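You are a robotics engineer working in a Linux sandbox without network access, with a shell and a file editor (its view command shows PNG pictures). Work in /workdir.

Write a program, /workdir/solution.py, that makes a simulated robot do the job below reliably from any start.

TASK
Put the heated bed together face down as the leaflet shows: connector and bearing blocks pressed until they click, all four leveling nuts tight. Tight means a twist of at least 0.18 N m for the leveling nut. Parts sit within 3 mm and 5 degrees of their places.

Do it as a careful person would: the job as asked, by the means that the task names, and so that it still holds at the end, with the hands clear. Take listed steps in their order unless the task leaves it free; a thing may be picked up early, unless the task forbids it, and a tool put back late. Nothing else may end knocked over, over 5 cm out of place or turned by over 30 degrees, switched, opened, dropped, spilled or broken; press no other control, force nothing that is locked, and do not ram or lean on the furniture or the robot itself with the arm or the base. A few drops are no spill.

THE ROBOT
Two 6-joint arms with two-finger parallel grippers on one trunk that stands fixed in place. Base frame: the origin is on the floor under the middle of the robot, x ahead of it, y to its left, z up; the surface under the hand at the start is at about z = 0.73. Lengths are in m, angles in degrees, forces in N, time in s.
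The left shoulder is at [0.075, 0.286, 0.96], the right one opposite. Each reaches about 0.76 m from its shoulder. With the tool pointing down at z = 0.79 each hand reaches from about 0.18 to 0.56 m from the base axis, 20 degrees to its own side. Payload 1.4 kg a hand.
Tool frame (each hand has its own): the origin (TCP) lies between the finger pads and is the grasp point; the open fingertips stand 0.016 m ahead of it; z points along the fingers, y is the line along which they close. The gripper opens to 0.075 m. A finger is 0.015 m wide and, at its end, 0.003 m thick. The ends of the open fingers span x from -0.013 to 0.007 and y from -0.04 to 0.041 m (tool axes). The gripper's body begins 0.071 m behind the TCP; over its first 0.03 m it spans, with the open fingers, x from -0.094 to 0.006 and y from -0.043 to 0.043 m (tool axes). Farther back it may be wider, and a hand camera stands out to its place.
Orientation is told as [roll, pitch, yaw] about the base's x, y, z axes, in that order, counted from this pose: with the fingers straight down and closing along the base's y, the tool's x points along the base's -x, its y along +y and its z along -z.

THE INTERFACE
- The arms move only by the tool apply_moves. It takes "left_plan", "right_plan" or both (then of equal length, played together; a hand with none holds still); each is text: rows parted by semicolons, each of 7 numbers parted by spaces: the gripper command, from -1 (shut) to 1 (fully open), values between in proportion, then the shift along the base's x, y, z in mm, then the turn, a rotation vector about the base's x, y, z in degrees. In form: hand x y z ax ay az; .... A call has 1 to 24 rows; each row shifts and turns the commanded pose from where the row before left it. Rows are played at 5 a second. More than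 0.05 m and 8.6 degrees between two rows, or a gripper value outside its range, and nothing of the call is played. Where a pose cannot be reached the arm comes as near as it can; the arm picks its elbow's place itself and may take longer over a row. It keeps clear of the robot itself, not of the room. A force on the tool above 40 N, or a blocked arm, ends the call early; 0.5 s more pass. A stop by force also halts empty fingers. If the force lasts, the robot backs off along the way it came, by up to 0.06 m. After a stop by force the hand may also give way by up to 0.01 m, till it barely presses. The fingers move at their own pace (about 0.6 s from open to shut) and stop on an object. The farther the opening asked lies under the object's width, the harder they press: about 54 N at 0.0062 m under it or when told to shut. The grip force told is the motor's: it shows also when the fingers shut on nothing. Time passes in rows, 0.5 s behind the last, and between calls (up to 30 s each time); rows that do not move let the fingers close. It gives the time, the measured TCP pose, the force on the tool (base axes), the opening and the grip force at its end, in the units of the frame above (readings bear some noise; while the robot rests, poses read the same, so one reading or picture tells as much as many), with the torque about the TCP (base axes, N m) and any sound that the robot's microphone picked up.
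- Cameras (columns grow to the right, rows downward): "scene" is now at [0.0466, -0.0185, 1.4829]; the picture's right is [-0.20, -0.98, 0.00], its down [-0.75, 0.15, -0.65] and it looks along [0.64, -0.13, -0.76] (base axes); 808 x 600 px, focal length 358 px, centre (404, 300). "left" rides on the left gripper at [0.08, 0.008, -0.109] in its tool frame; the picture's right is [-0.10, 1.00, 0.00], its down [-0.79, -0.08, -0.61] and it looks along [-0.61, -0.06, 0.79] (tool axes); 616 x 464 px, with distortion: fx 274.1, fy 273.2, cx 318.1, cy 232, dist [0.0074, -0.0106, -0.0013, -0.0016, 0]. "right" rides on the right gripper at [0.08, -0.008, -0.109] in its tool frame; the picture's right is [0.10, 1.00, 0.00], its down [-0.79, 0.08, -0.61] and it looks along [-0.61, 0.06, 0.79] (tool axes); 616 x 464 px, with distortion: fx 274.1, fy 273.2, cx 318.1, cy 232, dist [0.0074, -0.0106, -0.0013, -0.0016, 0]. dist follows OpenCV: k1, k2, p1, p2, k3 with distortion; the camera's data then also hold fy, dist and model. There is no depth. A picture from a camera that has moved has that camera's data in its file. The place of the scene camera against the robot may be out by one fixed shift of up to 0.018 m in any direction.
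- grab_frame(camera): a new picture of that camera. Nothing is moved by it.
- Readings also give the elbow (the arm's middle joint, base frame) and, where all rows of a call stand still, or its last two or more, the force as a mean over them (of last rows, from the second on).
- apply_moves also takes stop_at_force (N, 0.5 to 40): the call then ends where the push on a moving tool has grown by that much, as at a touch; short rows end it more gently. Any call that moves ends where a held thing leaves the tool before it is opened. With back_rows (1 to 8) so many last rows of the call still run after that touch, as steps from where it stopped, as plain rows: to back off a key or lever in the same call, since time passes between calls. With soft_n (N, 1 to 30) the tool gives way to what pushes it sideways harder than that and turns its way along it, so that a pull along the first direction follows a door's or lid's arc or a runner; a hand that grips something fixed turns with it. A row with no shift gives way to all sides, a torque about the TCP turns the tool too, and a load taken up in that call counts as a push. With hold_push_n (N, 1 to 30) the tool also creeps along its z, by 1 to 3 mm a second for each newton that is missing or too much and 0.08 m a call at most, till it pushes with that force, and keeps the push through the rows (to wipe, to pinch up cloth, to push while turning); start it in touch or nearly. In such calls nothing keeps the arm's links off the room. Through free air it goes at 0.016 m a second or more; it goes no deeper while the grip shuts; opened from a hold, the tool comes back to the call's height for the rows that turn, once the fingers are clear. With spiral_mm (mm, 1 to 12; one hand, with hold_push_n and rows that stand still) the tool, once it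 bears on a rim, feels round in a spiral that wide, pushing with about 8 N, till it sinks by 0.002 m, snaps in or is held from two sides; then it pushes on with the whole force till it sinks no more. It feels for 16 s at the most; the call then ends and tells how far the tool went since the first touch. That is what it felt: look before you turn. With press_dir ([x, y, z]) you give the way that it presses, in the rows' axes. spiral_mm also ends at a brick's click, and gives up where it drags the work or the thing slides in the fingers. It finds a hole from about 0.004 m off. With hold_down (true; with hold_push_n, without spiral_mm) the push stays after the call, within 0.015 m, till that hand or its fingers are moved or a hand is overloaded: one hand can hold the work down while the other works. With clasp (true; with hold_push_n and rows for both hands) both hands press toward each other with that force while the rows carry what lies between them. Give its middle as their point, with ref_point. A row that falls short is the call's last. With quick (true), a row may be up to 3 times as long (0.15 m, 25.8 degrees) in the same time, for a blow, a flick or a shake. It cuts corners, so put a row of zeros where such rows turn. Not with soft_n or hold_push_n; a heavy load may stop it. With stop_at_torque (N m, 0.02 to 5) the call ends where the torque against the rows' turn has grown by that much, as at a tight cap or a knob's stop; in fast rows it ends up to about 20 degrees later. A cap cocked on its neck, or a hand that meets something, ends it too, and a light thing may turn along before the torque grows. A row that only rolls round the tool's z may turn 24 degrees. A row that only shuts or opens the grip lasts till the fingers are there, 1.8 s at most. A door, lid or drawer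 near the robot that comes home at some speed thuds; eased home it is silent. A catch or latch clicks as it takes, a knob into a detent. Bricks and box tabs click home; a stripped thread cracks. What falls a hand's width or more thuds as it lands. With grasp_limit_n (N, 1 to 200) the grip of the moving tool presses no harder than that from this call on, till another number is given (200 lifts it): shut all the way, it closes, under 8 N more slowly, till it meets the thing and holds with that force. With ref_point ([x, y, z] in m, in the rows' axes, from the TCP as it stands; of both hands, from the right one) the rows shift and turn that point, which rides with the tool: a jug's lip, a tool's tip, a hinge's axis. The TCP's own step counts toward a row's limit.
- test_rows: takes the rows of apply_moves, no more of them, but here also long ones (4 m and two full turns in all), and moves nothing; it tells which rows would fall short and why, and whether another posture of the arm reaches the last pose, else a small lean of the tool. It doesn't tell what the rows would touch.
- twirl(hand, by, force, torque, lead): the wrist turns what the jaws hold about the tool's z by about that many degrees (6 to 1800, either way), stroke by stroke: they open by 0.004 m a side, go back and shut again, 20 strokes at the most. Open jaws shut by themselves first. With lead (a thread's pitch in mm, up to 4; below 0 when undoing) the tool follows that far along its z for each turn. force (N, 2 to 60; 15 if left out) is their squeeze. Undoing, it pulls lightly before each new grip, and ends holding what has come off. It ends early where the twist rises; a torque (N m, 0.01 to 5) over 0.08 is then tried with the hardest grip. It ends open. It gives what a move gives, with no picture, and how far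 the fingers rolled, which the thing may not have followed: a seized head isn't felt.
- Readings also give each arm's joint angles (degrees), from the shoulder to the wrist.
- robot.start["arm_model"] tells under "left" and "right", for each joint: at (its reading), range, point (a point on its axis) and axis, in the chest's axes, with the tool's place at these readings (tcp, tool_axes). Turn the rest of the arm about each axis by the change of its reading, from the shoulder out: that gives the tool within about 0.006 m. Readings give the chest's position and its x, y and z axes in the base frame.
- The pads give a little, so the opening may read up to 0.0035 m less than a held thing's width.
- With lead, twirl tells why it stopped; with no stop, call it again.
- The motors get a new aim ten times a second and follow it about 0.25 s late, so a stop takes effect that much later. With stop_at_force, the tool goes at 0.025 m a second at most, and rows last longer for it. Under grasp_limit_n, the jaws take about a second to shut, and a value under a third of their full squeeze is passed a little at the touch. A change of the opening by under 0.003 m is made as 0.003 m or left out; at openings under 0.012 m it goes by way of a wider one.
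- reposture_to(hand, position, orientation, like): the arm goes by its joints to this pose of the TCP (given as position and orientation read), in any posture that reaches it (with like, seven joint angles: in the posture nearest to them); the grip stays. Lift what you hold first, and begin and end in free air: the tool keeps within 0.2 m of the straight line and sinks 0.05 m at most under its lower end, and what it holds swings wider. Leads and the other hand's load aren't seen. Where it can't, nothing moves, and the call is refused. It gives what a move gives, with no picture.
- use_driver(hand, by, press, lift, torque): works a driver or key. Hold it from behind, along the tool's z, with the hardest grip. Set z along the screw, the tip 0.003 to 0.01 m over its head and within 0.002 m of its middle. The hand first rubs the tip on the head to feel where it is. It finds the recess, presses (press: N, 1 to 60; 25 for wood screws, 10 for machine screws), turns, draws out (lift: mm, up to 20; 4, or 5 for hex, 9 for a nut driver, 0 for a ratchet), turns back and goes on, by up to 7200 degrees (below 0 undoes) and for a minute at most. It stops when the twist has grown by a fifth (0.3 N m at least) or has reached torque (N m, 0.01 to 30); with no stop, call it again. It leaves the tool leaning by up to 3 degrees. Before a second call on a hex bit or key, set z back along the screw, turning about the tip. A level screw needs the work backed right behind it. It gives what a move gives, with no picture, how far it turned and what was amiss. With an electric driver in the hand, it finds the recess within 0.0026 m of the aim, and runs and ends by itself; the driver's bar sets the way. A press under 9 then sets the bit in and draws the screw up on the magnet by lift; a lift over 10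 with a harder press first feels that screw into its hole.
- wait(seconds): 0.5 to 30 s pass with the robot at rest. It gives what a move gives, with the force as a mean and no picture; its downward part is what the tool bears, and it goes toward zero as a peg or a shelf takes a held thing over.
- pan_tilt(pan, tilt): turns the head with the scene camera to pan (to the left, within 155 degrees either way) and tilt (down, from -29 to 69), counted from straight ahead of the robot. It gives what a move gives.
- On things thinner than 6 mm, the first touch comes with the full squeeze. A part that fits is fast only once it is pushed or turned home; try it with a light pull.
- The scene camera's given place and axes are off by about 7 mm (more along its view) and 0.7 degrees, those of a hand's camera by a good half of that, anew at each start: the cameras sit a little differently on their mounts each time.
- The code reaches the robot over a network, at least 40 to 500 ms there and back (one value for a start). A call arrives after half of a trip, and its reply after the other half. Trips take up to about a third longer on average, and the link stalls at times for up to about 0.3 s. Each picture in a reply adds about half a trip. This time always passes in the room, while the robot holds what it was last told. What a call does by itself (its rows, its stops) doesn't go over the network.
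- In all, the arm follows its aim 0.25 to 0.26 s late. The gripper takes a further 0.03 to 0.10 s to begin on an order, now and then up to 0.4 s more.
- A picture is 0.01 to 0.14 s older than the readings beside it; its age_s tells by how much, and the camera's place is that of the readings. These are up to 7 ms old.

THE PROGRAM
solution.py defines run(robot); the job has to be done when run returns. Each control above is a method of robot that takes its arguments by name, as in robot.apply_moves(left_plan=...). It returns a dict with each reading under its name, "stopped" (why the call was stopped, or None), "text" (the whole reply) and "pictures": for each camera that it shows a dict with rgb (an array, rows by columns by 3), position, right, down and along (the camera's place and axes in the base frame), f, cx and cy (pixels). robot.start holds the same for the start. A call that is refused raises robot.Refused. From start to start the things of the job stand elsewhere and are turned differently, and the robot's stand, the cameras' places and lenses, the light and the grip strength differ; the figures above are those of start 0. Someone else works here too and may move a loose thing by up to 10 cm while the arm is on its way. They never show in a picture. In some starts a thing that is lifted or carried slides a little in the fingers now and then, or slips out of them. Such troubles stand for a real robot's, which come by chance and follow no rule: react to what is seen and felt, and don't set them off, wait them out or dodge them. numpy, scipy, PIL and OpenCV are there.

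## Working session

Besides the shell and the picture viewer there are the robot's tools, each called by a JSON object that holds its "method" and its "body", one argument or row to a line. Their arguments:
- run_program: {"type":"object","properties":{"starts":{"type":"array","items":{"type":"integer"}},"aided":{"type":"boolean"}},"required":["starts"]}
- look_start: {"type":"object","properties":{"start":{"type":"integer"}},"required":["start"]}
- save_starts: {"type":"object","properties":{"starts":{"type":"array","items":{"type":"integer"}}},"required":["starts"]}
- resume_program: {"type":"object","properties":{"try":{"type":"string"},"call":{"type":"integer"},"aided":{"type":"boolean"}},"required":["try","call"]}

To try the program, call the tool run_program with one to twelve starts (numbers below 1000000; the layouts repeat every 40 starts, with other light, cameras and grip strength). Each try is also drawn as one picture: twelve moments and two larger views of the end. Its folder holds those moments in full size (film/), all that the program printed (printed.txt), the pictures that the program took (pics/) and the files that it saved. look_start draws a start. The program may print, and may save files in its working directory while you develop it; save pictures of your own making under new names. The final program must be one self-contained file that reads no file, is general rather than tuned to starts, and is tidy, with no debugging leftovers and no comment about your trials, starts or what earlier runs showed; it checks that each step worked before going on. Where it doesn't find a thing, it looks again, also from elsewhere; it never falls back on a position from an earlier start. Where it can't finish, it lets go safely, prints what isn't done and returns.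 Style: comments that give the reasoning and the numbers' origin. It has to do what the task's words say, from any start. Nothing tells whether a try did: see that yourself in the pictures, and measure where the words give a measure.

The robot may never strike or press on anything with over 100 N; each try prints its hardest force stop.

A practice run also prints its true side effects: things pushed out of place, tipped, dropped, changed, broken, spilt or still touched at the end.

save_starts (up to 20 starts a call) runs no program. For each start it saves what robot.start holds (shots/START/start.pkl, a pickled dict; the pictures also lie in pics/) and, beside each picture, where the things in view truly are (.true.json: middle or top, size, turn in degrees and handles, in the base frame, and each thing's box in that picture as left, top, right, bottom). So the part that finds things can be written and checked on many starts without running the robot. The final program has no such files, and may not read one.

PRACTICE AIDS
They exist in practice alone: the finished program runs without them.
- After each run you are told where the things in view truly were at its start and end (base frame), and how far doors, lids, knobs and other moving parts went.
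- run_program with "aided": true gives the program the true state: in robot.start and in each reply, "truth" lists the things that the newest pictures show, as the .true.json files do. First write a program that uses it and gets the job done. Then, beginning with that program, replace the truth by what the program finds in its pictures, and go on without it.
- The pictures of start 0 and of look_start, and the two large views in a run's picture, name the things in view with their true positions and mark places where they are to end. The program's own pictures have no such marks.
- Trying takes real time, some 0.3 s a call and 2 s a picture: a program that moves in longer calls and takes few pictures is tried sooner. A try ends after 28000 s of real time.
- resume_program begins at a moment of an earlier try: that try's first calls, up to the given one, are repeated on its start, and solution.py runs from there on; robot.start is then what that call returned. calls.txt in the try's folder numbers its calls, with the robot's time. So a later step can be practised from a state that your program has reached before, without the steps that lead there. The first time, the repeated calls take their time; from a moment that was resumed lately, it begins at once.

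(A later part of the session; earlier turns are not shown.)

```bash
cd /workdir; sed -n 28,105p src/17_camera.py; sed -n 1,45p src/20_arm.py
```

```text
    def __init__(self, picture):
        self.picture = np.asarray(picture["rgb"], np.uint8)
        self.focal = np.array([picture["f"], picture.get("fy", picture["f"])])
        self.centre = np.array([picture["cx"], picture["cy"]]) - 0.5  # pixel 0 is centred on 0.5 there
        self.distortion = picture.get("dist", (0, 0, 0, 0, 0))
        u, _, v = np.linalg.svd(np.array([picture["right"], picture["down"], picture["along"]]).T)
        self.pose = pose(u @ v, picture["position"])
        self.free = np.zeros(self.picture.shape[:2], np.uint8)  # 1 where neither border nor finger is
        self.free[3:-3, 3:-3] = 1

    @property
    @functools.lru_cache(3)  # keeping these for every picture would take a great deal of memory
    def rgb(self):
        return self.picture.astype(np.float32)

    @property
    def eye(self):
        return self.pose[:3, 3]

    def lens(self, local):
        """Pixels of points given in the camera's axes. Points far off to the side stay outside the picture."""
        depth = np.maximum(local[..., 2], 1e-4)
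        x, y = np.clip(local[..., 0] / depth, -1.7, 1.7), np.clip(local[..., 1] / depth, -1.7, 1.7)
        k1, k2, p1, p2, k3 = self.distortion
        rr = x * x + y * y
        k = 1 + rr * (k1 + rr * (k2 + rr * k3))
        return np.stack([x * k + 2 * p1 * x * y + p2 * (rr + 2 * x * x),
                         y * k + 2 * p2 * x * y + p1 * (rr + 2 * y * y)], -1) * self.focal + self.centre

    def project(self, points):
        return self.lens((np.asarray(points) - self.eye) @ self.pose[:3, :3])

    def shows(self, pixels):
        return sample(self.free, pixels, cv2.INTER_NEAREST) > 0

    def pixel_size(self, point):
        return norm(point - self.eye) / self.focal[0]

    def cover(self, points, margin):
        """Marks the outline of a convex solid, with a margin in pixels, as hiding what is behind it."""
        hull = cv2.convexHull(self.project(points).round().astype(np.int32))
        cv2.fillConvexPoly(self.free, hull, 0)
        cv2.polylines(self.free, [hull], True, 0, 2 * margin + 1)

    def greenness(self):
        """About 0.2 to 0.5 on the board, about 0 on all that is black, grey or white."""
        r, g, b = cv2.split(blurred(self.rgb, 0.8))
        return (g - np.maximum(r, b)) / (g + 10)

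    @property
    @functools.lru_cache(3)
    def colours(self):
        """log(red / green), log(blue / green) and log(brightness), each less the board's own, which takes
        out the colour cast and the exposure. Grey comes to lie at 0.45, 0.22."""
        r, g, b = cv2.split(np.log(blurred(self.rgb, 0.7) + 5))
        channels, board = (r - g, b - g, np.maximum(np.maximum(r, g), b)), self.greenness() > 0.12
        if board.sum() < 500:
            return channels[0] + 0.45, channels[1] + 0.22, channels[2] - math.log(120)
        # The cutting mat is darker and less red than the board, hence a little above the median.
        return [c - np.float32(np.percentile(c[board][::7], share)) for c, share in zip(channels, (60, 55, 60))]

    def tint(self, kind, shade=0.0):
        """For each pixel, 0 to 1: how far it has this kind's colour. shade: what white counts that is in the shade."""
        red, blue, light = self.colours
        if kind is RELIEF:
            return ramp(blue - 0.3 * red, 0.3, 0.6)
        if kind is SHORT_SPACER:
            return ramp(red, 0.85, 1.3) * ramp(blue + 0.15 * red, -0.2, 0.1)
        if kind is TALL_SPACER:
            return ramp(red, 0.45, 0.75) * ramp(blue + 0.15 * red, -0.08, -0.35)
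        if kind is BLOCK:
            return ramp(blue - 0.15 * red, -0.1, -0.22) * ramp(red, 0.35, 0.15)
        grey = ramp(red, 0.15, 0.32) * ramp(red, 1.0, 0.75) * ramp(blue, 0.6, 0.42)
        if kind is NUT:
            return grey * ramp(light, 0.25, -0.25)
        if kind is CARRIAGE:
            return grey * ramp(light, -0.6, -0.3)
        return grey * ramp(blue, -0.05, 0.08) * np.maximum(ramp(light, 0.0, 0.4), shade * ramp(light, -1.2, -0.8))


# ---------------------------------------------------------------------------
# The arm. Sizes and ranges are those of robot.start["arm_model"]. The six joints
# are: swing, shoulder, elbow, wrist pitch, wrist side and roll.
# ---------------------------------------------------------------------------

SIDES = ("left", "right")
ARM_BASE = {"left": np.array([0.06, 0.3, 0.96]), "right": np.array([0.06, -0.3, 0.96])}
SHOULDER_OUT, UPPER_ARM, WRIST_LINK = 0.02, 0.264, 0.074
FOREARM, ELBOW_BEND = math.hypot(0.245, 0.06), math.atan2(0.06, 0.245)
WRIST_TO_TCP = np.array([0.044, 0.0, 0.1663])
POINTING_DOWN = np.diag([-1.0, 1.0, -1.0])
# The ranges less some 5 degrees, which commands need to overcome friction; the elbow
# also keeps 18 degrees from being straight, where a pose no longer tells the joints.
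JOINT_LOW, JOINT_HIGH = rad([-140, -80, 32, -82, -82, -113]), rad([140, 112, 165, 82, 82, 113])
LINK_MASSES = (1.47, 0.98, 0.47, 0.4, 0.75)  # kg, typical of such an arm; only their ratios matter
RESERVE = rad([3, 3, 12, 4, 4, 4])  # how far corrections may go beyond the ranges that are planned with
FULL_OPENING = 75 * MM


def chain(side, q):
    """The tool's pose, and each joint's axis and a point on it."""
    swing = rot_z(q[0])
    shoulder = ARM_BASE[side] + swing[:, 0] * SHOULDER_OUT
    elbow = shoulder + (swing @ rot_y(q[1]))[:, 2] * UPPER_ARM
    pitch = elbow + (swing @ rot_y(q[1] + q[2] - ELBOW_BEND))[:, 2] * FOREARM
    pitched = swing @ rot_y(q[1] + q[2] + q[3] - np.pi)
    wrist = pitch - pitched[:, 2] * WRIST_LINK
    leaned = pitched @ rot_x(q[4])
    R = leaned @ rot_z(q[5]) @ POINTING_DOWN
    axes = np.array([UP, swing[:, 1], swing[:, 1], swing[:, 1], pitched[:, 0], leaned[:, 2]])
    return pose(R, wrist + R @ WRIST_TO_TCP), axes, np.array([ARM_BASE[side], shoulder, elbow, pitch, wrist, wrist])


def jacobian(side, q):
    T, axes, points = chain(side, q)
    return np.vstack([np.cross(axes, T[:3, 3] - points).T, axes.T])


def joints_for(side, T):
    """The joints that give a pose, or each of an array of poses, elbow up; not numbers where it is too far away."""
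    x, y, z = (T[..., :3, 3] - T[..., :3, :3] @ WRIST_TO_TCP - ARM_BASE[side]).T
    swing, R = np.arctan2(y, x), (T[..., :3, :3] @ POINTING_DOWN).T
    ahead, across = np.cos(swing) * R[:, 0] + np.sin(swing) * R[:, 1], np.cos(swing) * R[:, 1] - np.sin(swing) * R[:, 0]
```

```bash
cd /workdir; cat src/30_plate.py src/50_moves.py src/60_cell.py
```

```text
# ---------------------------------------------------------------------------
# The plate as a gauge. Its bright rim is a square of known size, so each picture
# of it tells where the camera is. A Kalman filter learns from that both where the
# plate lies and by how much each arm's readings are off.
# ---------------------------------------------------------------------------

RIM_HALF = 74 * MM  # to the middle of the bright line, which is 2 mm wide
RIM_OUT = np.repeat([rot_z(k * np.pi / 2)[:, 0] for k in range(4)], 48, axis=0)
RIM_ALONG = np.cross(UP, RIM_OUT)
RIM = RIM_OUT * RIM_HALF + RIM_ALONG * np.tile(np.linspace(-70, 70, 48), 4)[:, None] * MM
# What the arm's model leaves unexplained in a camera's pose.
POSE_NOISE = np.diag([(0.2 * MM) ** 2] * 3 + [rad(0.08) ** 2] * 3)


def plate_contrast(view, poses, sigma):
    """For poses of the plate in the camera's axes: how far it is colourless inside and board or table outside."""
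    green, value = view.greenness(), view.rgb.max(2)
    board = ramp(green, 0.05, 0.15)
    level = np.median(value[green > 0.15]) if (green > 0.15).any() else 100.0
    ground = blurred(np.maximum(board, ramp(value / level, 1.0, 1.3)).astype(np.float32), sigma)
    rim, out = RIM[2::4], RIM_OUT[2::4]
    points = np.vstack([rim - 5 * MM * out, rim + 7 * MM * out - 6 * MM * UP])
    pixels = view.lens(points @ poses[:, :3, :3].transpose(0, 2, 1) + poses[:, None, :3, 3])
    seen, level = view.shows(pixels), sample(ground, pixels)
    return ((level[:, len(rim):] - level[:, :len(rim)]) * (seen[:, len(rim):] & seen[:, :len(rim)])).mean(1)


def search_plate(view):
    """The plate's pose, but for quarter turns, from a picture of the whole table; and how clearly it shows."""
    def best(xs, ys, turns):
        poses = np.array([pose(rot_z(turn), (x, y, PLATE_Z)) for turn in turns for x in xs for y in ys])
        scores = plate_contrast(view, inverse(view.pose) @ poses, 1.5)
        return poses[scores.argmax()], scores.max()

    T, _ = best(np.arange(0.25, 0.78, 0.01), np.arange(-0.4, 0.4, 0.01), rad(np.arange(0, 90, 10)))
    near = np.arange(-5, 6) * 2 * MM
    return best(T[0, 3] + near, T[1, 3] + near, heading(T) + rad(np.arange(-8, 9, 2)))


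def socket_side(view, T):
    """A score for each quarter turn of T: the white lettering lies opposite the white socket."""
    x, y = np.meshgrid(np.arange(-28, 28.1, 1.0), np.arange(50, 66, 1.0))
    strip = np.stack([x, y, 0 * x], -1).reshape(-1, 3) * MM
    ends = np.abs(strip[:, 0]) > 18 * MM
    white, scores = view.rgb.min(2), []
    for k in range(4):
        turned = T @ pose(rot_z(k * np.pi / 2))
        socket = sample(white, view.project(apply(turned, strip + 6 * MM * UP)))
        letters = sample(white, view.project(apply(turned, -strip)))
        scores.append(socket[~ends].mean() - socket[ends].mean() + letters[ends].mean())
    return np.array(scores)


def rim_points(view, T, reach, hidden):
    """Looks for the bright line within reach (pixels) of where T puts it: model points, pixels, normals."""
    pixels = view.lens(apply(T, RIM))
    normals = unit(view.lens(apply(T, RIM + MM * RIM_ALONG)) - pixels) @ [[0, -1], [1, 0]]
    across = ((view.lens(apply(T, RIM + MM * RIM_OUT)) - pixels) * normals).sum(1)
    normals *= np.sign(across)[:, None]
    s = np.arange(-reach - 7, reach + 7.01, 0.25)
    profiles = sample(view.rgb[..., ::2].min(2), pixels[:, None] + normals[:, None] * s[:, None], cv2.INTER_CUBIC)
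    slope = np.gradient(cv2.GaussianBlur(profiles, (9, 1), 1.5), axis=1)
    half = np.round(np.clip(np.abs(across), 0.9, 5) * 4).astype(int)[:, None]
    middles, rows = np.flatnonzero(np.abs(s) <= reach), np.arange(len(RIM))[:, None]
    strength = np.minimum(slope[rows, middles - half], -1.5 * slope[rows, middles + half])
    middle, offset = middles[strength.argmax(1)][:, None], 0
    for sign in (1, -1):  # the line's middle lies halfway between its rising and its falling flank
        window = middle - sign * half + np.arange(-3, 4)
        peak = window[rows, (sign * slope[rows, window]).argmax(1)[:, None]]
        a, b, c = (sign * slope[rows, peak + np.arange(-1, 2)]).T
        offset += (s[peak[:, 0]] + 0.25 * np.clip(0.5 * (a - c) / np.minimum(a - 2 * b + c, -1e-6), -1, 1)) / 2
    visible = view.shows(pixels) & ~hidden
    found = visible & (strength.max(1) > 1)
    return RIM[found], (pixels + normals * offset[:, None])[found], normals[found], visible.sum()


def fit_pose(expected, doubt, step, groups, sigma, rounds=3):
    """Robust Gauss-Newton for the small motion of a thing from its expected pose, with covariance doubt.
    groups: (view, camera from outer axes, model points, pixels, normals). Gives motion, covariance, residuals."""
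    prior = np.linalg.inv(doubt)
    for _ in range(rounds):
        T, rows, gaps = moved(expected, step), [], []
        for view, into, points, pixels, normals in groups:
            arms = points @ T[:3, :3].T
            local = apply(into, arms + T[:3, 3])
            gaps.append(((view.lens(local) - pixels) * normals).sum(1))
            n = normals * view.focal / local[:, 2:]
            pull = np.c_[n, -(n * local[:, :2]).sum(1) / local[:, 2]] @ into[:3, :3]
            rows.append(np.hstack([pull, np.cross(arms, pull)]))
        J, gaps = np.vstack(rows), np.concatenate(gaps)
        weights = (0.7 * sigma * (1 + (gaps / sigma) ** 2)) ** -2
        covariance = np.linalg.inv(J.T @ (J * weights[:, None]) + prior)
        step = step - covariance @ (J.T @ (weights * gaps) + prior @ step)
    return step, covariance, gaps


def draw_plate(view, expected, doubt):
    """Where the plate is too uncertain to look for a thin line: draws poses, and narrows down on those that
    fit the colours. Gives the plate's motion from its expected pose."""
    random, step, spread = np.random.default_rng(0), np.zeros(6), doubt
    for sigma in (8, 6, 4, 3, 2, 2):
        steps = step + random.normal(size=(600, 6)) @ np.linalg.cholesky(spread * 2).T
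        scores = plate_contrast(view, np.array([moved(expected, s) for s in steps]), sigma)
        scores -= 0.002 * (steps @ np.linalg.inv(doubt) * steps).sum(1)
        elite = steps[np.argsort(-scores)[:25]]
        step, spread = elite.mean(0), np.cov(elite.T) + 0.02 * spread
    return step


def rim_hidden(T, covers):
    """The rim points that the camera sees at under 15 degrees (they glare) or behind one of the covers,
    which are (shape, pose on the plate). T: the plate in the camera's axes."""
    eye = inverse(T)[:3, 3]
    hidden = unit(eye - RIM)[:, 2] < math.sin(rad(15))
    for shape, place in covers:
        hidden |= shape.hides(apply(inverse(place), RIM), apply(inverse(place), eye), 1.5 * MM)
    return hidden


def fit_plate(view, expected, doubt, covers, carriage, step, widest):
    """Fits the rim, beginning at that motion from its expected pose (camera's axes). A carriage that is in place
    hides much of the rim but is as good a gauge itself; carriage is its pose on the plate, or None. Gives the
    motion, its covariance, and the numbers of edge points that agree and that should be visible."""
    hidden = rim_hidden(moved(expected, step), covers)
    sight = carriage is not None and Sight(view, CARRIAGE, [c for c in covers if c[0] is not CARRIAGE.shape])
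    for reach, sigma in ((widest, 0.4 * widest), (0.6 * widest, 0.2 * widest), (3, 0.7), (2, 0.35)):
        *found, visible = rim_points(view, moved(expected, step), reach, hidden)
        groups = [(view, np.eye(4), *found)]
        if sight:  # its edges are less sharp, so every second point will do
            view.pose = inverse(moved(expected, step))
            points, pixels, normals = (a[::2] for a in sight.edge_points(carriage, reach)[2:])
            groups.append((view, np.eye(4), apply(carriage, points), pixels, normals))
            visible += len(points)
        step, covariance, gaps = fit_pose(expected, doubt, step, groups, sigma)
    return step, covariance, (np.abs(gaps) < np.where(np.arange(len(gaps)) < len(found[0]), 0.5, 0.8)).sum(), visible


class Gauge:
    """The filter. Its state: the errors of the left arm, of the right arm, and the plate's x, y and turn."""

    def __init__(self, arms, plate):
        self.arms, self.plate = arms, plate
        self.forget()

    def forget(self):
        self.covariance = np.diag(np.r_[ARM_DOUBT, ARM_DOUBT, 0, 0, 0] ** 2)
        self.loosen(12 * MM, rad(3))

    @staticmethod
    def push(shift, turn):
        return np.diag(np.r_[np.zeros(60), shift, shift, turn] ** 2)

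    def loosen(self, shift, turn):
        """The plate may have been moved by about that much."""
        self.covariance = self.covariance + self.push(shift, turn)

    def update(self, arm, view, covers=(), carriage=None, strained=False, at_plate=False):
        """Learns from a hand camera's picture and sets the picture's pose. Gives the number of edge points that
        were used: 0 if too few are in view, None if the plate is not where it should be.
        strained: the arm bears on something and is bent, so only the picture's pose is set.
        at_plate: the work is at the plate, which may therefore have been pushed."""
        def seen_from_camera(change):
            plate = moved(self.plate, np.array([change[-3], change[-2], 0, 0, 0, change[-1]]))
            return inverse(arm.camera(view.state, arm.errors + change[:30])) @ plate

        expected = seen_from_camera(np.zeros(33))
        view.pose = self.plate @ inverse(expected)
        in_view = (view.shows(view.lens(apply(expected, RIM))) & ~rim_hidden(expected, covers)).sum()
        if carriage is not None:
            in_view += view.shows(view.lens(apply(expected @ carriage, CARRIAGE.shape.points))).sum() // 5
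        if in_view < 30 or norm(expected[:3, 3]) > 0.5:
            return 0
        first = 30 * SIDES.index(arm.side)
        C = np.zeros((6, 63))
        C[:, np.r_[first:first + 30, 60:63]] = np.transpose(
            [difference(seen_from_camera(change), expected) for change in np.eye(33) * 1e-6]) / 1e-6
        lever = np.eye(6)  # the camera's own small turns show as shifts of the plate
        lever[:3, 3:] = np.cross(expected[:3, 3] - (0, 0, 0.13), np.eye(3))
        noise = lever @ POSE_NOISE @ lever.T * (60 if strained else 1)

        # Where the picture does not fit well, two more stories are tried, each at a price in edge points: the swing
        # joint, which no weight loads, has coasted across its play; or the plate has been pushed.
        stories, best = [(0, self.covariance, np.zeros(6))], (np.inf,)
        if arm.calibrated and not strained:
            stories.append((5, self.covariance, -C[:, first] * arm.errors[PLAY][0]))
        if at_plate:
            stories.append((7, self.covariance + self.push(5 * MM, rad(4)), np.zeros(6)))
        for price, prior, coast in stories:
            doubt = C @ prior @ C.T + noise + 2 * np.outer(coast, coast)
            blur = math.sqrt(np.trace(doubt[:3, :3])) * view.focal[0] / norm(expected[:3, 3])  # in pixels
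            for drawn in (False, True)[:1 + (blur > 5)]:
                if best[0] > price + 8:
                    start = draw_plate(view, expected, doubt) if drawn else np.zeros(6)
                    step, left, agree, visible = fit_plate(view, expected, doubt, covers, carriage, start,
                                                           np.clip(4 * blur, 4, 10))
                    surprise = step @ np.linalg.solve(doubt, step)
                    P(arm.side, arm.reply['time'], 'S' * strained, carriage is not None, in_view, agree, visible, 'blur', blur, 'chi', surprise, mmdeg(step), price, 'drawn' * drawn, file='gauge')  #D
                    if agree >= max(0.5 * visible, 15) and surprise < 90:
                        cost = price + surprise / 3 + max(in_view, visible) - agree
                        best = min(best, (cost, prior, coast, doubt, step, left, agree), key=lambda b: b[0])
        if not np.isfinite(best[0]):
            return None
        _, prior, coast, doubt, step, left, agree = best
        if not strained:
            gain = prior @ C.T @ np.linalg.inv(doubt)
            change, covariance, slack = gain @ step, prior - gain @ (doubt - left) @ gain.T, view.state[2]
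            self.covariance = (covariance + covariance.T) / 2
            for i, side in enumerate(SIDES):
                self.arms[side].errors += change[30 * i:30 * i + 30]
            slack[0] = np.clip(slack[0] + 2 * coast @ np.linalg.solve(doubt, step), -1, 1)
            self.plate = moved(self.plate, np.array([change[-3], change[-2], 0, 0, 0, change[-1]]))
        view.pose = self.plate @ inverse(moved(expected, step))
        return agree


# ---------------------------------------------------------------------------
# Getting about. One arm works at a time while the other waits at its side.
# ---------------------------------------------------------------------------

# The assembly's top is at 0.795; nothing else on the table is as tall.
SAFE_Z = 0.812
# The plate that carries both arms: it reaches 0.16 m ahead, at a height of 0.89 m.
STAND_FRONT, STAND_HALF_WIDTH, STAND_TOP = 0.19, 0.47, 0.93
ARM_STAND = Shape([(0, 165, -450, 450, 880, 910)], step=100)


def tool_axes(azimuth, tilt, lean=0.0):
    """Fingers down with the camera looking towards azimuth, then tilted that way, then leaned sideways."""
    return rot_z(azimuth) @ rot_y(-tilt) @ rot_x(lean) @ POINTING_DOWN


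def bearing(arm, point):
    return math.atan2(point[1] - ARM_BASE[arm.side][1], point[0] - ARM_BASE[arm.side][0])


def hand_points(T, opening=FULL_OPENING):
    return apply(T, gripper_points(round(opening / MM))[0])


def hits_stand(points):
    return ((points[:, 0] < STAND_FRONT) & (np.abs(points[:, 1]) < STAND_HALF_WIDTH) & (points[:, 2] < STAND_TOP)).any()


def eased(n):
    """n shares of a way that begins and ends gently."""
    t = np.arange(1, n + 1) / n
    return 0.5 * t + 0.5 * t * t * (3 - 2 * t)


def straight(arm, goal, step=8 * MM, **options):
    """Takes the tool along a straight way, by about that step a row."""
    start = arm.tool()
    gap = difference(goal, start)
    n = int(max(norm(gap[:3]) / step, norm(gap[3:]) / rad(6))) + 1
    return arm.glide([arm.reach(moved(start, gap * t)) for t in eased(n)], **options)


def upwards(arm, q, height, step):
    """The joints on the way straight up from q; where the reach ends, the shoulder alone does the rest."""
    start, way = arm.tool(arm.state(q)), [q]
    for t in eased(int(height / step) + 1):
        above = arm.solve(shifted(start, height * t * UP), -1.2 * RESERVE)
        if above is None:
            left = start[2, 3] + height * t - arm.tool(arm.state(way[-1]))[2, 3]
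            above = way[-1] + np.eye(6)[1] * left / jacobian(arm.side, way[-1])[2, 1]
        way.append(above)
    return way[1:]


def rise(arm, height):
    arm.glide(upwards(arm, arm.q, height, 8 * MM))


def travel(arm, q, load=np.zeros((0, 3))):
    """Goes to these joints over the top of everything. load: the corners of what is held, in the tool's axes."""
    points = np.vstack([gripper_points(round(arm.opening / MM))[0], load])

    def lifted(q, z):
        """The shoulder is drawn back until the hand is high enough, which no reach can hinder."""
        for _ in range(4):
            T = arm.tool(arm.state(q))
            world = apply(T, points)
            short = max(z - world[:, 2].min(), 0.02 * hits_stand(world))
            if short < 2 * MM:
                break
            q = q - np.eye(6)[1] * short / max(0.2, norm((T[:3, 3] - ARM_BASE[arm.side])[:2]))
        return q

    def risen(q):
        """The way straight up from these joints to the safe height."""
        height = SAFE_Z - apply(arm.tool(arm.state(q)), points)[:, 2].min()
        return [q] + (upwards(arm, q, height, 15 * MM) if height > 4 * MM else [])

    up, down = risen(arm.q), risen(q)[::-1]
    gap = down[0] - up[-1]
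    shift = difference(chain(arm.side, down[0])[0], chain(arm.side, up[-1])[0])
    n = int(max(np.abs(gap).max() / rad(6), norm(shift[:3]) / 0.03, norm(shift[3:]) / rad(6))) + 1
    across = [lifted(up[-1] + gap * t, SAFE_Z) for t in eased(n)]
    if not arm.glide(up[1:] + across + down[1:] + [q], free=True):
        raise Trouble(f"the {arm.side} arm was stopped on its way: {arm.reply['stopped']}")
    if arm.adrift or (np.abs(arm.q - q) > 1.5 * LAG + rad(0.5)).any():
        arm.anchor(q)


def park(arm):
    """Beside the table's near corner, out of the scene camera's way and of the other arm's."""
    out = 1 if arm.side == "left" else -1
    q = arm.reach(pose(tool_axes(out * rad(15), 0), (0.29, out * 0.43, 0.96)))
    if np.abs(q - arm.q).max() > rad(5):
        travel(arm, q)


def viewpoints(arm, point, aside, least):
    """Joints and camera poses that show the point from the safe height and at least that far off, by the angle
    aside clear of the fingertips."""
    out = []
    for turn, tilt in itertools.product(rad(np.arange(-75, 76, 25)), rad(np.arange(-24, 41, 8))):
        T = pose(tool_axes(bearing(arm, point) + turn, tilt))
        eye = (T @ arm.mount)[:3, 3]
        ray = rot(T[:3, 1] * aside) @ unit(-eye)
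        nearest = (SAFE_Z + 2 * MM - hand_points(T)[:, 2].min() + eye[2] - point[2]) / max(-ray[2], 0.05)
        for distance in max(nearest, least) + np.array([0, 0.04, 0.09]):
            there = shifted(T, point - distance * ray - eye)
            q = arm.solve(there)
            if distance < 0.45 and q is not None and not hits_stand(hand_points(there)):
                out.append((q, there @ arm.mount))
                break
    return out


# ---------------------------------------------------------------------------
# The work place: what is where, and looking.
# ---------------------------------------------------------------------------

class Cell:
    def __init__(self, robot):
        self.robot = robot
        self.arms = {side: Arm(robot, side) for side in SIDES}
        self.gauge = self.board = self.working = None
        self.hold = None     # the part in a hand
        self.loose = []      # the parts that lie about
        self.doubtful = []   # those of them that have to be looked at anew
        self.mounted = []    # the parts that are in place, with their poses on the plate
        self.fixtures = []   # (shape, pose) of what else is in the way
        self.mishaps = []    # (arm, its tool's pose) at which something has gone wrong

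    @property
    def plate(self):
        return self.gauge.plate

    def assembly(self, but=None):
        return [(PLATE, self.plate)] + [(p.kind.shape, self.plate @ p.pose) for p in self.mounted if p is not but]

    def things(self, but=None):
        """(shape, pose) of all that is on the table."""
        loose = [(part.kind.shape, part.pose) for part in self.loose if part is not but]
        return [(BOARD, self.board), (LEAFLET, self.board)] + self.fixtures + self.assembly() + loose

    def nearer_arm(self, point):
        return self.arms["left" if point[1] > 0 else "right"]

    def use(self, arm):
        park(self.arms[SIDES[1 - SIDES.index(arm.side)]])
        self.working = arm
        return arm

    def scene(self):
        for arm in self.arms.values():
            park(arm)
        return View(self.robot.grab_frame(camera="scene")["pictures"]["scene"])

    def snap(self, arm):
        """A hand camera's picture, posed by the arm's model, with the hand's own outline marked."""
        view = View(self.robot.grab_frame(camera=arm.side)["pictures"][arm.side])
        view.arm, view.state, view.opening = arm, arm.state(), arm.opening
        self.mark_hand(view)
        return view

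    def mark_hand(self, view):
        view.pose, view.tool = view.arm.camera(view.state), view.arm.tool(view.state)
        view.free[3:-3, 3:-3] = 1
        for side in (1, -1):
            view.cover(apply(view.tool, finger(view.opening, side) * MM), 3 if view.arm.calibrated else 14)
        view.cover(apply(view.tool, np.array(list(itertools.product((-94, 8), (-45, 45), (-58, -75)))) * MM), 6)

    def spot_plate(self):
        """The plate's rough pose from the scene camera, which looks other ways if the plate does not show."""
        for pan, tilt in ((0, 60), (15, 50), (-15, 68)):
            self.robot.pan_tilt(pan=pan, tilt=tilt)
            view = self.scene()
            T, contrast = search_plate(view)
            if contrast > 0.35:
                return T @ pose(rot_z(socket_side(view, T).argmax() * np.pi / 2))
        raise Trouble("the bed plate is not to be seen")

    def settle_socket(self, views):
        scores = sum(socket_side(view, self.plate) for view in views)
        self.gauge.plate = self.plate @ pose(rot_z(scores.argmax() * np.pi / 2))

    def gauge_poses(self, arm):
        """Joints from which the plate is in view, drawn so that they differ as much as working poses do."""
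        random, centre, out = np.random.default_rng(1), self.plate[:3, 3], []
        camera = View(self.robot.start["pictures"][arm.side])
        for _ in range(3000):
            turn, tilt, lean = rad(random.uniform((-80, -25, -25), (80, 35, 25)))
            place = np.r_[centre[:2] + random.uniform((-0.36, -0.33), (0.0, 0.33)), random.uniform(0.85, 0.95)]
            T = pose(tool_axes(bearing(arm, place) + turn, tilt, lean), place)
            camera.pose = T @ arm.mount
            pixel = camera.project(centre)
            if 130 < pixel[0] < 490 and 60 < pixel[1] < 215 and norm(camera.eye - centre) < 0.4:
                q, points = arm.solve(T, rad(3)), hand_points(T)
                if q is not None and points[:, 2].min() > SAFE_Z + 0.02 and not hits_stand(points - (0.02, 0, 0.02)):
                    out.append(q)
        return out

    def calibrate(self):
        """Shows each camera the plate from nine poses, each as unlike the earlier ones as can be."""
        self.gauge, views = Gauge(self.arms, self.spot_plate()), []
        for arm in self.arms.values():
            poses, visited, good = np.array(self.gauge_poses(self.use(arm))), [], 0
            while good < 9:
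                if len(visited) > 16 or not len(poses):
                    raise Trouble(f"the {arm.side} camera does not see the plate well enough")
                weights = (2, 1, 1, 1.5, 1.5, 0.7)  # for how far each joint ranges
                apart = [np.linalg.norm((poses - q) * weights, axis=1) for q in visited]
                worth = np.min(apart, axis=0) if visited else -np.linalg.norm(poses - poses.mean(0), axis=1) * 5
                visited.append(poses[(worth - 0.15 * np.abs(poses - arm.q).max(1)).argmax()])
                travel(arm, visited[-1])
                views.append(self.snap(arm))
                good += bool(self.gauge.update(arm, views[-1]))
            arm.calibrated = True
        # The first pictures were weighed about a poor guess, so all are gone through once more.
        self.gauge.forget()
        for view in views:
            self.mark_hand(view)
            self.gauge.update(view.arm, view)
        for view in views:
            self.mark_hand(view)
        self.settle_socket(views)
        self.board = find_board(views)

    def look(self, arm, held=(), **options):
        """A picture from where the arm is; the plate, if in view, sets it and the arm's model right.
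        held: (shape, pose) of what is in the hand."""
        view = self.snap(arm)
        covers = [(PLATE, pose(p=-2 * MM * UP))] + [(part.kind.shape, part.pose) for part in self.mounted]
        covers += [(shape, inverse(self.plate) @ T) for shape, T in held]
        carriage = next((part.pose for part in self.mounted if part.kind is CARRIAGE), None)
        view.on_plate = self.gauge.update(arm, view, covers, carriage, **options)
        return view

    def look_at(self, arm, point, earlier=(), distance=0.0):
        """A picture of the point from a side that the earlier pictures did not take: a close one, or from that
        distance one of all around it."""
        screens = [(shape, inverse(T)) for shape, T in self.assembly()
                   if shape.distance(apply(inverse(T), [point]))[0] > 4 * MM]

        def cost(option):
            q, eye = option[0], option[1][:3, 3]
            apart = min([angle_between(eye - point, view.eye - point) for view in earlier] + [rad(50)])
            hidden = any(shape.hides(apply(T, [point]), apply(T, eye), 3 * MM)[0] for shape, T in screens)
            slant = abs(angle_between(eye - point, UP) - rad(20 if distance else 35))
            return norm(eye - point) + 0.1 * slant - 0.3 * apart + 0.03 * norm(q - arm.q) + 0.3 * hidden

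        for aside in rad([22, 8] if distance else [8, 28]):
            options = viewpoints(arm, point, aside, distance)
            if options:
                travel(self.use(arm), min(options, key=cost)[0])
                return self.look(arm)
        raise Trouble(f"the {arm.side} camera cannot be brought near {point.round(2)}")

    def check_plate(self):
        """Makes sure where the plate lies, even if it has been moved far."""
        for shift, turn in ((3, 3), (12, 8), (12, 3)):
            anew = (shift, turn) == (12, 3)
            if anew:
                T = self.spot_plate()
                quarters = round((heading(self.plate) - heading(T)) / (np.pi / 2))
                self.gauge.plate = T @ pose(rot_z(quarters * np.pi / 2))
            self.gauge.loosen(shift * MM, rad(turn))
            views, centre = [], self.plate[:3, 3]
            for _ in range(2):
                views.append(self.look_at(self.nearer_arm(centre), centre, views, 0.26))
            if all(view.on_plate for view in views):
                if anew and not self.mounted:
                    self.settle_socket(views)
                return
        raise Trouble("the bed plate is not to be made out")
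```

```bash
cd /workdir; cat src/65_survey.py src/70_grasps.py src/75_handling.py
```

```text
# ---------------------------------------------------------------------------
# Keeping track of the loose parts, which may also be dropped or moved by others.
# ---------------------------------------------------------------------------

FITS = 0.38  # a part's edges match with 0.5 to 1, anything else with under 0.2


def missing(cell, kind):
    return kind.count - sum(part.kind is kind for part in cell.loose + cell.mounted)


def known_parts(cell):
    return cell.loose + [Part(part.kind, cell.plate @ part.pose) for part in cell.mounted]


def examine(cell, kind, point, thorough=False):
    """Looks closely at the point from two sides. If that leaves a doubt, or with thorough shows nothing, also from
    a third. A part of this kind that is there is entered among the loose ones and returned."""
    arm = cell.nearer_arm(point)
    blockers = [(shape, T) for shape, T in cell.assembly() if norm(T[:3, 3] - point) < shape.radius + 0.06]
    views = [cell.look_at(arm, point)]
    for last in (False, True):
        views.append(cell.look_at(arm, point, views))
        T, score = fit_part(kind, views, cell.board, point, blockers, last)
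        part = Part(kind, T)
        P('examine', kind.name, last, score, point * 1e3, part.centre * 1e3, 'tilt', deg(angle_between(T[:3, 2], UP)), truth_gap(cell, part)); shot(views[-1], kind, T, f'ex {score:.2f}')  #D
        if any(p.kind is kind and norm(p.centre - part.centre) < 10 * MM for p in known_parts(cell)):
            return None
        if score > (FITS if last else FITS + 0.1):
            cell.loose.append(part)
            if kind is CARRIAGE and not cell.fixtures:
                cell.fixtures.append((RAILS, T))
            return part
        if score < 0.22 and not thorough:
            break
    return None


def overview(cell, attempt):
    """Three wide pictures of each half of the board and what lies round it; at each attempt from elsewhere."""
    random, views = np.random.default_rng(attempt), []
    for out, arm in zip((-1, 1), cell.arms.values()):
        for x, y in ((0.08, -0.14), (0.31, -0.13), (0.2, 0.08)):
            point = apply(cell.board, np.r_[(out * x, y) + random.uniform(-0.06, 0.06, 2) * (attempt > 0), 0])
            point[0] = max(point[0], 0.28)
            if viewpoints(arm, point, rad(22), 0.3):
                views.append(cell.look_at(arm, point, distance=0.3))
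    return views


def survey(cell, attempts=2):
    """Brings the list of loose parts up to date. Parts that still show where they were are taken as unmoved."""
    for attempt in range(len(cell.mishaps), len(cell.mishaps) + attempts):
        kinds = [kind for kind in KINDS if sum(part.kind is kind for part in cell.mounted) < kind.count]
        found = spots(overview(cell, attempt), cell.board, kinds) if kinds else {}
        for kind, candidates in found.items():
            places = [point for _, point in candidates]
            P('spots', kind.name, [(round(float(s), 2), *(p[:2] * 1e3).round().astype(int).tolist()) for s, p in candidates[:kind.count + 2]])  #D
            for part in [part for part in cell.loose if part.kind is kind]:
                if part in cell.doubtful or all(norm((point - part.centre)[:2]) > 15 * MM for point in places):
                    cell.loose.remove(part)
                    places.insert(0, part.centre)
            misses = []
            for point in places:
                taken = [p for p in known_parts(cell) if norm((p.centre - point)[:2]) < (p.kind.spot or 0.02) + 5 * MM]
                if missing(cell, kind) and len(misses) < 4 and not taken:
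                    if all(norm(point - other) > 10 * MM for other in misses):
                        if not examine(cell, kind, point, thorough=attempt > 0):
                            misses.append(point)
        cell.doubtful = []
        if not any(missing(cell, kind) for kind in KINDS):
            return


# ---------------------------------------------------------------------------
# Choosing how to hold a part. One grip has to suit both where it lies and where
# it goes; if none does, the part is set down in between, the other way up, turned,
# or where the other arm can take it.
# ---------------------------------------------------------------------------

class Terrain:
    """What stands on the table, as maps with cells of 1 mm: for each height, how far it is to the nearest thing
    that reaches higher. Things count as solid right down, so where the hand has room it can also come and go
    straight from above. things: (shape, pose)."""

    CORNER, CELLS = np.array([0.05, -0.65]), (850, 1300)

    def __init__(self, things):
        solids = [apply(T, solid) for shape, T in [*things, (ARM_STAND, np.eye(4))] for solid in shape.solids]
        tops = np.array([max(round(2 * solid[:, 2].max() / MM) * MM / 2, TABLE_Z + MM) for solid in solids])
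        self.levels, free = np.r_[TABLE_Z, np.unique(tops)], np.ones(self.CELLS, np.uint8)
        self.maps = np.zeros((len(self.levels) + 1, *self.CELLS), np.uint8)  # in half mm
        self.maps[-1] = 255
        for i in range(len(self.levels) - 1, 0, -1):
            for solid in itertools.compress(solids, tops == self.levels[i]):
                outline = ((solid[:, :2] - self.CORNER)[:, ::-1] / MM * 16).round().astype(np.int32, order="C")
                cv2.fillConvexPoly(free, cv2.convexHull(outline), 0, shift=4)
            self.maps[i] = cv2.convertScaleAbs(cv2.distanceTransform(free, cv2.DIST_L2, 5), alpha=2)

    def distance(self, points):
        cells = np.clip(((points[..., :2] - self.CORNER) / MM).round(), 0, np.subtract(self.CELLS, 1)).astype(int)
        return self.maps[np.searchsorted(self.levels, points[..., 2]), cells[..., 0], cells[..., 1]] * (MM / 2)

    def room(self, tools, opening):
        """For an array of tool poses, by how much the hand could be off sideways without touching anything."""
        points, beside, below = gripper_points(round(opening / MM))
        rooms = []
        for T in np.array_split(np.asarray(tools), len(tools) // 1000 + 1):
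            world = points @ T[:, :3, :3].transpose(0, 2, 1) + T[:, None, :3, 3] - below[:, None] * UP
            rooms.append((self.distance(world) - beside).min(1))
        return np.concatenate(rooms)

    def best_opening(self, T, width):
        """The opening that leaves the fingers most room inside and outside, and that room."""
        openings = np.minimum(width + np.array([4, 6, 8, 11, 14, 18, 23, 28]) * MM, FULL_OPENING)
        rooms = np.array([self.room([T], opening)[0] for opening in openings])
        best = (rooms + 0.1 * openings).argmax()
        return openings[best], rooms[best]


class Grips:
    """All ways to pinch a kind of part, as arrays by pinch and by the tool's tilt about the closing line.
    tool: the tool's pose on the part. point, width: what is pinched. cost: less is firmer."""

    TILTS = rad(np.arange(0, 360, 6))

    def __init__(self, kind):
        pinches = []
        for turn, width, points in kind.holds:
            skin, _, _ = gripper_points(round(width + 6))
            for (point, cost), side, past in itertools.product(points.items(), (0, 180), (2.5, 4.5, 7, 10)):
                if side and not kind.period:
                    continue
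                axes = [tool_axes(rad(turn + side), tilt) for tilt in self.TILTS]
                tools = np.array([pose(R, (point - (16 - past) * R[:, 2]) * MM) for R in axes])  # tips that far past
                clear = [kind.shape.distance(apply(T, skin)).min() > 2 * MM for T in tools]
                pinches.append((tools, np.array(point) * MM, width * MM, np.where(clear, cost + 4 / past, np.inf)))
        self.tool, self.point, self.width, self.cost = map(np.array, zip(*pinches))


grips_for = functools.lru_cache(None)(Grips)


def twins(kind, T):
    """The poses in which the part looks the same as at T. For round parts, those with their y about level."""
    if not kind.period:
        T = T @ pose(rot_z(math.atan2(T[2, 1], T[2, 0])))
    poses = [T @ pose(rot_z(turn)) for turn in np.arange(0, 2 * np.pi - 1e-6, kind.period or rad(15))]
    if kind in (SHORT_SPACER, TALL_SPACER) and T[2, 2] < 0.9:
        poses += [P @ pose(rot_x(np.pi), 2 * kind.shape.centre) for P in poses]
    return [P for P in poses if kind.period or abs(P[2, 1]) < 0.25]


def posture_costs(arm, tools):
    """For an array of tool poses: infinite unless the arm can be there and 35 mm above; else a cost that grows
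    near the joints' limits, and as the wrist leaves its stiffest place, which is over the fingertips."""
    q = np.array([arm.joints(tools), arm.joints(shifted(tools, 35 * MM * UP))])
    spare = np.nan_to_num(np.minimum(q - JOINT_LOW, JOINT_HIGH - q), nan=-1).min(0)
    slant = np.arccos(np.clip(-tools[:, 2, :3] @ unit(WRIST_TO_TCP), -1, 1))
    costs = (np.exp(-spare / rad(12)).sum(1) + (slant / rad(30)) ** 2 + (q[0, :, 4] / rad(45)) ** 2
             + (tools[:, 2, 1] / 0.2) ** 2)
    return np.where((spare > 0).all(1), costs, np.inf)


def stance_costs(cell, kind, poses, terrain, gaps, weight):
    """What it costs to have the hand on the part at these poses, by arm, pose, pinch and tilt.
    gaps: between pad and part, in mm; the best counts. weight: how much the arm's posture matters."""
    grips, poses = grips_for(kind), np.array(poses)
    costs = np.full((2, len(poses), *grips.cost.shape), np.inf, np.float32)
    for i, (tools, width) in enumerate(zip(grips.tool, grips.width)):
        # Beyond a tilt of 53 degrees the camera is in the table.
        upward = poses[:, 2, :3] @ tools[:, :3, 1:3]
        tilt, at = np.nonzero((upward[..., 1] < -0.6) & (np.abs(upward[..., 0]) < 0.55) & (grips.cost[i, :, None] < 99))
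        T = poses[at] @ tools[tilt]
        postures = np.array([posture_costs(arm, T) * weight for arm in cell.arms.values()])
        for arm, failed in cell.mishaps[-4:]:
            postures[SIDES.index(arm.side)] += (T[:, :3, :3] * failed[:3, :3]).sum((1, 2)) > 1 + 2 * math.cos(rad(20))
        some = np.isfinite(postures).any(0)
        room = np.max([terrain.room(T[some], min(width + 2 * gap * MM, FULL_OPENING)) for gap in gaps], axis=0)
        tight = np.where(room > MM, 3 * np.exp((MM - room) / (1.5 * MM)) + 0.5 * np.exp(-room / (8 * MM)), np.inf)
        costs[:, at[some], i, tilt[some]] = postures[:, some] + tight
    return costs


def free_places(cell, kind, terrain):
    """Level places with room around them, spread over what the arms reach well. They are on the board or on
    the 9 cm of table before it, as other things may lie further off."""
    local = np.stack(np.meshgrid(np.arange(-0.34, 0.341, 0.01), np.arange(-0.24, 0.141, 0.01), 0), -1).reshape(-1, 3)
    points = apply(cell.board, local)
    points[:, 2] = ground(cell.board, points)
    room = terrain.distance(points + MM * UP) - kind.shape.radius
    usable = (np.abs((np.abs(local[:, :2]) - BOARD_HALF).max(1)) > kind.shape.radius + 8 * MM) & (room > 14 * MM)
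    # The white connector is seen better on the board than on the white table.
    costs = np.where(usable, -2 * np.minimum(room, 0.05) + 0.02 * (kind is CONNECTOR) * (points[:, 2] < BOARD_Z), 9)
    wishes = [(0.33, 0)] + [(x, out * y) for x, y in ((0.36, 0.08), (0.34, 0.2), (0.45, 0.22), (0.42, 0.34))
                            for out in (1, -1)]
    best = {(costs + np.linalg.norm(points[:, :2] - wish, axis=1)).argmin() for wish in wishes}
    return [points[i] for i in sorted(best) if usable[i]]


def stations(cell, kind, terrain):
    """The poses in which a part can be set down; and for each the number of its station, which twins share."""
    poses, numbers = [], []
    for place, rest in itertools.product(free_places(cell, kind, terrain), kind.rests):
        for turn in headings(kind, rest, rad(30)):
            T = pose(rot_z(turn) @ rest)
            T = shifted(T, place - np.r_[apply(T, kind.shape.centre)[:2], lowest(kind, T)])
            number = len(poses)
            poses += twins(kind, T)
            numbers += [number] * (len(poses) - number)
    return np.array(poses), np.array(numbers)


class Carry:
    """One move of a part. start, goal: its poses. final: the goal is the one asked for, not a station."""

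    def __init__(self, arm, grips, pinch, tilt, start, goal, final, cost):
        self.arm, self.start, self.goal, self.final, self.cost = arm, start, goal, final, cost
        self.tool, self.point, self.width = grips.tool[pinch, tilt], grips.point[pinch], grips.width[pinch]


# The hand can tilt by 48 degrees one way and 36 the other before it meets the table, not quite enough to stand
# a part up. So a part may be set down leaning by one or two steps of tilt, from which it drops onto its foot.
LEANS = {0: 0.0, 1: 0.6, -1: 0.6, 2: 1.8, -2: 1.8}


def next_carry(cell, part, goals=None, reserved=(), regrip_cost=1.5):
    """The first carry on the cheapest way to one of the goal poses, by way of three stations at most. Without
    goals, the part only has to get off the reserved things."""
    kind, grips, starts = part.kind, grips_for(part.kind), twins(part.kind, part.pose)
    takes = stance_costs(cell, kind, starts, Terrain(cell.things()), (4, 7, 11), 0.4)
    terrain = Terrain(cell.things(part) + list(reserved))
    finals = stance_costs(cell, kind, goals, terrain, (2,), 1.0) if goals else np.full_like(takes, np.inf)
    first, direct = takes.min(1) + grips.cost, finals.min(1)
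    onward = direct  # by arm and grip: the cost of all that follows once the part is held that way
    if not (first + direct).min() < (direct + grips.cost).min() + regrip_cost + 1.5:
        poses, numbers = stations(cell, kind, terrain)
        if len(poses):
            stances = stance_costs(cell, kind, poses, terrain, (8,), 0.4)
            puts = functools.reduce(np.minimum, (np.roll(stances, -lean, -1) + cost for lean, cost in LEANS.items()))
            puts += np.where(poses[:, 2, 2] > 0.99, regrip_cost, regrip_cost + 0.5)[:, None, None]
            for _ in range(3):
                rest = np.full(len(poses), np.inf if goals else 0.0)
                np.minimum.at(rest, numbers, (stances + (grips.cost + onward)[:, None]).min((0, 2, 3)))
                via = puts + rest[numbers, None, None].astype(np.float32)
                onward = np.minimum(direct, via.min(1))
    a, pinch, tilt = best = np.unravel_index((first + onward).argmin(), first.shape)
    if not np.isfinite((first + onward)[best]):
        raise Trouble(f"no grip brings the {kind.name} to its place")
    final = bool(direct[best] <= onward[best])
    if final:
        goal = goals[finals[a, :, pinch, tilt].argmin()]
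    else:
        at = via[a, :, pinch, tilt].argmin()
        lean = min(LEANS, key=lambda n: stances[a, at, pinch, (tilt + n) % len(Grips.TILTS)] + LEANS[n])
        goal = poses[at] @ grips.tool[pinch, (tilt + lean) % len(Grips.TILTS)] @ inverse(grips.tool[pinch, tilt])
        goal = shifted(goal, (lowest(kind, poses[at]) - lowest(kind, goal)) * UP)
    start = starts[takes[a, :, pinch, tilt].argmin()]
    return Carry(cell.arms[SIDES[a]], grips, pinch, tilt, start, goal, final, (first + onward)[best])


# ---------------------------------------------------------------------------
# Taking and setting down. Squeezes are in N: a light one first, so that a part is
# centred rather than flipped; a firm one, in which parts do not slide; and the
# hardest, for pressing.
# ---------------------------------------------------------------------------

LIGHT, FIRM, HARDEST = 10, 35, 200
TCP = np.zeros(3)


def grips_it(arm, width):
    """The pads give by up to 3.5 mm; a part that sits askew reads a little wider."""
    return -5 * MM < arm.opening - width < 2.5 * MM


def hover_over(arm, terrain, T, opening, least):
    """Brings the open hand over T, at least that high and with 9 mm of room, which a glide's end needs."""
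    heights = least + np.arange(0, 50, 4) * MM
    ways = [shifted(T, height * UP) for height in heights if arm.solve(shifted(T, height * UP), -RESERVE) is not None]
    if not ways:
        raise Trouble(f"the {arm.side} hand does not reach {T[:3, 3].round(2)}")
    travel(arm, arm.reach(ways[np.minimum(terrain.room(ways, opening), 9 * MM).argmax()]))


def descend(arm, T, room):
    """Straight down to T. A glide may stray by some mm; with less room than that the way is made in pulses."""
    if room > 9 * MM:
        straight(arm, T, free=True)
    else:
        for height in np.arange(-arm.gap(T, TCP)[2], 3 * MM, -5 * MM):
            arm.aim(shifted(T, height * UP), TCP, (max(0.4 * room, MM), rad(3), rad(3)), (-2 * MM, 2 * MM), 4)
    settle(arm, T)


def settle(arm, T):
    arm.aim(T, TCP, (1.2 * MM, rad(2.5), rad(2.5)), (-1 * MM, 1.2 * MM), 5)


class Hold:
    """A part in a hand. seen: its pose in the hand camera's axes, which no error of the arm's model touches."""

    def __init__(self, cell, part, carry, seen):
        self.cell, self.part, self.carry, self.seen = cell, part, carry, seen
        self.arm, self.kind = carry.arm, part.kind
        self.on_tool, self.view = inverse(self.arm.tool()) @ self.arm.camera() @ seen, None

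    @property
    def pose(self):
        return self.arm.tool() @ self.on_tool

    @property
    def point(self):
        return self.on_tool[:3, 3]

    def tool_for(self, T):
        return T @ inverse(self.on_tool)

    def suits(self, tool, terrain):
        """Whether the hand reaches that pose and has room there."""
        return self.arm.solve(tool, -RESERVE) is not None and terrain.room([tool], self.carry.width)[0] > -MM

    def look(self, fresh=False, slid=False, **options):
        """Measures the part in the fingers, and the plate in the same picture. Gives the part's pose.
        fresh: the fingers have just shut on it. slid: it may have slid or swung, being carried or pressed."""
        if not grips_it(self.arm, self.carry.width):
            raise Trouble(f"the {self.kind.name} has slipped out of the fingers")
        view = self.view = self.cell.look(self.arm, [(self.kind.shape, self.pose)], **options)
        sight, expected = Sight(view, self.kind, self.cell.assembly()), view.pose @ self.seen
        closing, pinch = view.tool[:3, 1], apply(expected, self.carry.point)
        level = unit(np.cross(closing, UP))
        axes = np.array([level, closing, np.cross(level, closing)]).T  # level between the pads, across them, up
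        doubt = functools.partial(spread, axes=axes, lever=apply(expected, self.kind.shape.centre) - pinch)
        T, score = expected, sight.score(expected)
        if fresh:
            T, score = refine([sight], T, doubt((0.1, 2.5, 0.5), (2, 1, 3)), reaches=(8, 6, 4, 3, 2, 1.5))
        else:  # what lies behind the part draws its edges this way and that, so only a clear gain counts
            refit = refine([sight], T, doubt((0.05, 0.3, 0.4), (0.7, 1.5, 0.7)))
            T, score = refit if refit[1] > score + 0.05 else (T, score)
        if slid or score < FITS:
            starts = [shifted(turned(expected, rot(closing * swing), pinch), axes[:, 2] * slide)
                      for swing in rad(np.arange(-28, 29, 7)) for slide in np.arange(-9, 6.1, 0.75) * MM]
            refit = refine([sight], max(starts, key=sight.score), doubt((0.1, 0.7, 1), (1, 4, 1)))
            P('   slid?', score, refit[1], mmdeg(difference(refit[0], T))) if refit[1] > score + 0.05 else 0  #D
            T, score = refit if refit[1] > score + 0.13 else (T, score)
        shot(view, self.kind, T, f'{score:.2f} {view.on_plate}')  #D
        P('   look', score, view.on_plate, 'S' * options.get('strained', 0), 'moved', mmdeg(np.kron(np.eye(2), axes.T) @ difference(T, expected)), truth_gap(self.cell, Part(self.kind, T)))  #D
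        if score < 0.15:
            raise Trouble(f"the {self.kind.name} does not sit in the fingers as it should")
        self.seen, self.part.pose = inverse(view.pose) @ T, T
        if options.get("strained"):
            self.on_tool = self.on_tool @ inverse(expected) @ T
        else:
            self.on_tool = inverse(self.arm.tool()) @ T
        return T

    def correct(self, off, doubt):
        """A picture tells the part's distance from the camera only to some 1.5 mm. Touching something tells more:
        off is how far it was last seen from where it must be, doubt how well that is known in x, y and z (mm)."""
        ray, weights = unit(self.part.centre - self.view.eye), np.array(doubt, float) ** -2
        slide = ray * np.clip(-(ray * weights) @ off / ((ray * weights) @ ray + 1.5 ** -2), -4 * MM, 4 * MM)
        self.part.pose = shifted(self.part.pose, slide)
        self.seen = inverse(self.view.pose) @ self.part.pose
        self.on_tool = shifted(self.on_tool, self.view.tool[:3, :3].T @ slide)
        P('   depth fix', slide @ ray * 1e3, slide * 1e3)  #D

    def travel(self, tool):
        travel(self.arm, self.arm.reach(tool), apply(self.on_tool, self.kind.shape.corners))

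    def lift(self, height):
        """Straight up, or down, by that much."""
        return straight(self.arm, shifted(self.arm.tool(), height * UP), 4 * MM)

    def let_go(self):
        """Opens as far as there is room, and leaves straight upwards. The part has to be entered where it is."""
        opening, _ = Terrain(self.cell.things()).best_opening(self.arm.tool(), self.carry.width)
        self.arm.set_opening(opening)
        self.cell.hold = None
        rise(self.arm, 35 * MM)


def take(cell, part, carry):
    """Picks the part up. It is measured once more from above, as it may have been moved, and from between the
    fingers, where the camera's own place no longer matters."""
    arm, kind, part.pose = cell.use(carry.arm), part.kind, carry.start
    terrain = Terrain(cell.things())
    opening, room = terrain.best_opening(part.pose @ carry.tool, carry.width)
    arm.set_opening(opening, LIGHT)
    cell.doubtful.append(part)
    tips = hand_points(part.pose @ carry.tool, opening)[:, 2].min()
    hover_over(arm, terrain, part.pose @ carry.tool, opening, highest(kind, part.pose) + 5 * MM - tips)
    for above in (True, False):
        view = cell.look(arm)
        doubt = spread((2, 2, 0.3), (0.5, 0.5, 3)) if above else spread((1.5, 1.5, 0.1), (0.3, 0.3, 2))
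        sights = [Sight(view, kind, cell.assembly())]
        starts = [part.pose, *likely_poses(sights, [part.pose[:3, :3]], part.centre, (9 if above else 5) * MM, 1)]
        (T, score), other = (refine(sights, start, doubt) for start in starts)
        T, score = other if other[1] > score + 0.05 else (T, score)
        P('  take', kind.name, score, mmdeg(difference(T, part.pose)), view.on_plate, 'open', opening * 1e3, 'room', room * 1e3, 'gap', mmdeg(arm.gap(T @ carry.tool, TCP)), truth_gap(cell, Part(kind, T))); shot(view, kind, T, f'take {score:.2f}')  #D
        if above and score < 0.3:
            raise Trouble(f"the {kind.name} is no longer where it was")
        if score > 0.3:
            part.pose = T
        if above:
            descend(arm, part.pose @ carry.tool, room)
    settle(arm, part.pose @ carry.tool)
    arm.set_opening(0)
    arm.set_opening(0, FIRM)
    P('  shut', arm.opening * 1e3, carry.width * 1e3, arm.reading('grip_force'))  #D
    if not grips_it(arm, carry.width):
        arm.set_opening(opening)
        raise Trouble(f"the fingers did not get hold of the {kind.name}")
    cell.loose.remove(part)
    hold = cell.hold = Hold(cell, part, carry, inverse(arm.camera()) @ part.pose)
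    hold.look(fresh=True)
    rise(arm, 25 * MM)
    return hold


def set_down(hold, goal):
    """Sets the part down at that pose, with the hand as it was planned, and makes sure how it came to lie."""
    cell, arm, kind = hold.cell, hold.arm, hold.kind
    planned, terrain = goal @ hold.carry.tool, Terrain(cell.things())
    hold.travel(shifted(planned, 20 * MM * UP))
    with contextlib.suppress(Trouble):  # however it sits, this is the way to put it right
        hold.look(slid=True)
    # If the part has swung in the fingers, the hand makes up for that as far as it has room.
    swing = rotvec(hold.tool_for(goal)[:3, :3] @ planned[:3, :3].T)
    for share in (1, 0.6, 0.3, 0):
        tool = turned(planned, rot(share * swing), goal[:3, 3])
        tool = shifted(tool, (lowest(kind, goal) - lowest(kind, tool @ hold.on_tool)) * UP)
        if hold.suits(tool, terrain):
            break
    straight(arm, shifted(tool, 6 * MM * UP), 5 * MM)
    arm.aim(tool, hold.point, (3 * MM, rad(2), rad(8)), (1.5 * MM, 6 * MM), 4)
    arm.lower(3 * MM - arm.gap(tool, hold.point)[2], hold.point)
    P('  set', mmdeg(difference(hold.pose, goal)))  #D
    hold.part.pose = hold.pose
    cell.loose.append(hold.part)
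    cell.doubtful.append(hold.part)
    hold.let_go()
    cell.loose.remove(hold.part)
    part = examine(cell, kind, hold.part.centre, thorough=True)
    if part is None:
        raise Trouble(f"the {kind.name} is not where it was set down")
    return part
```

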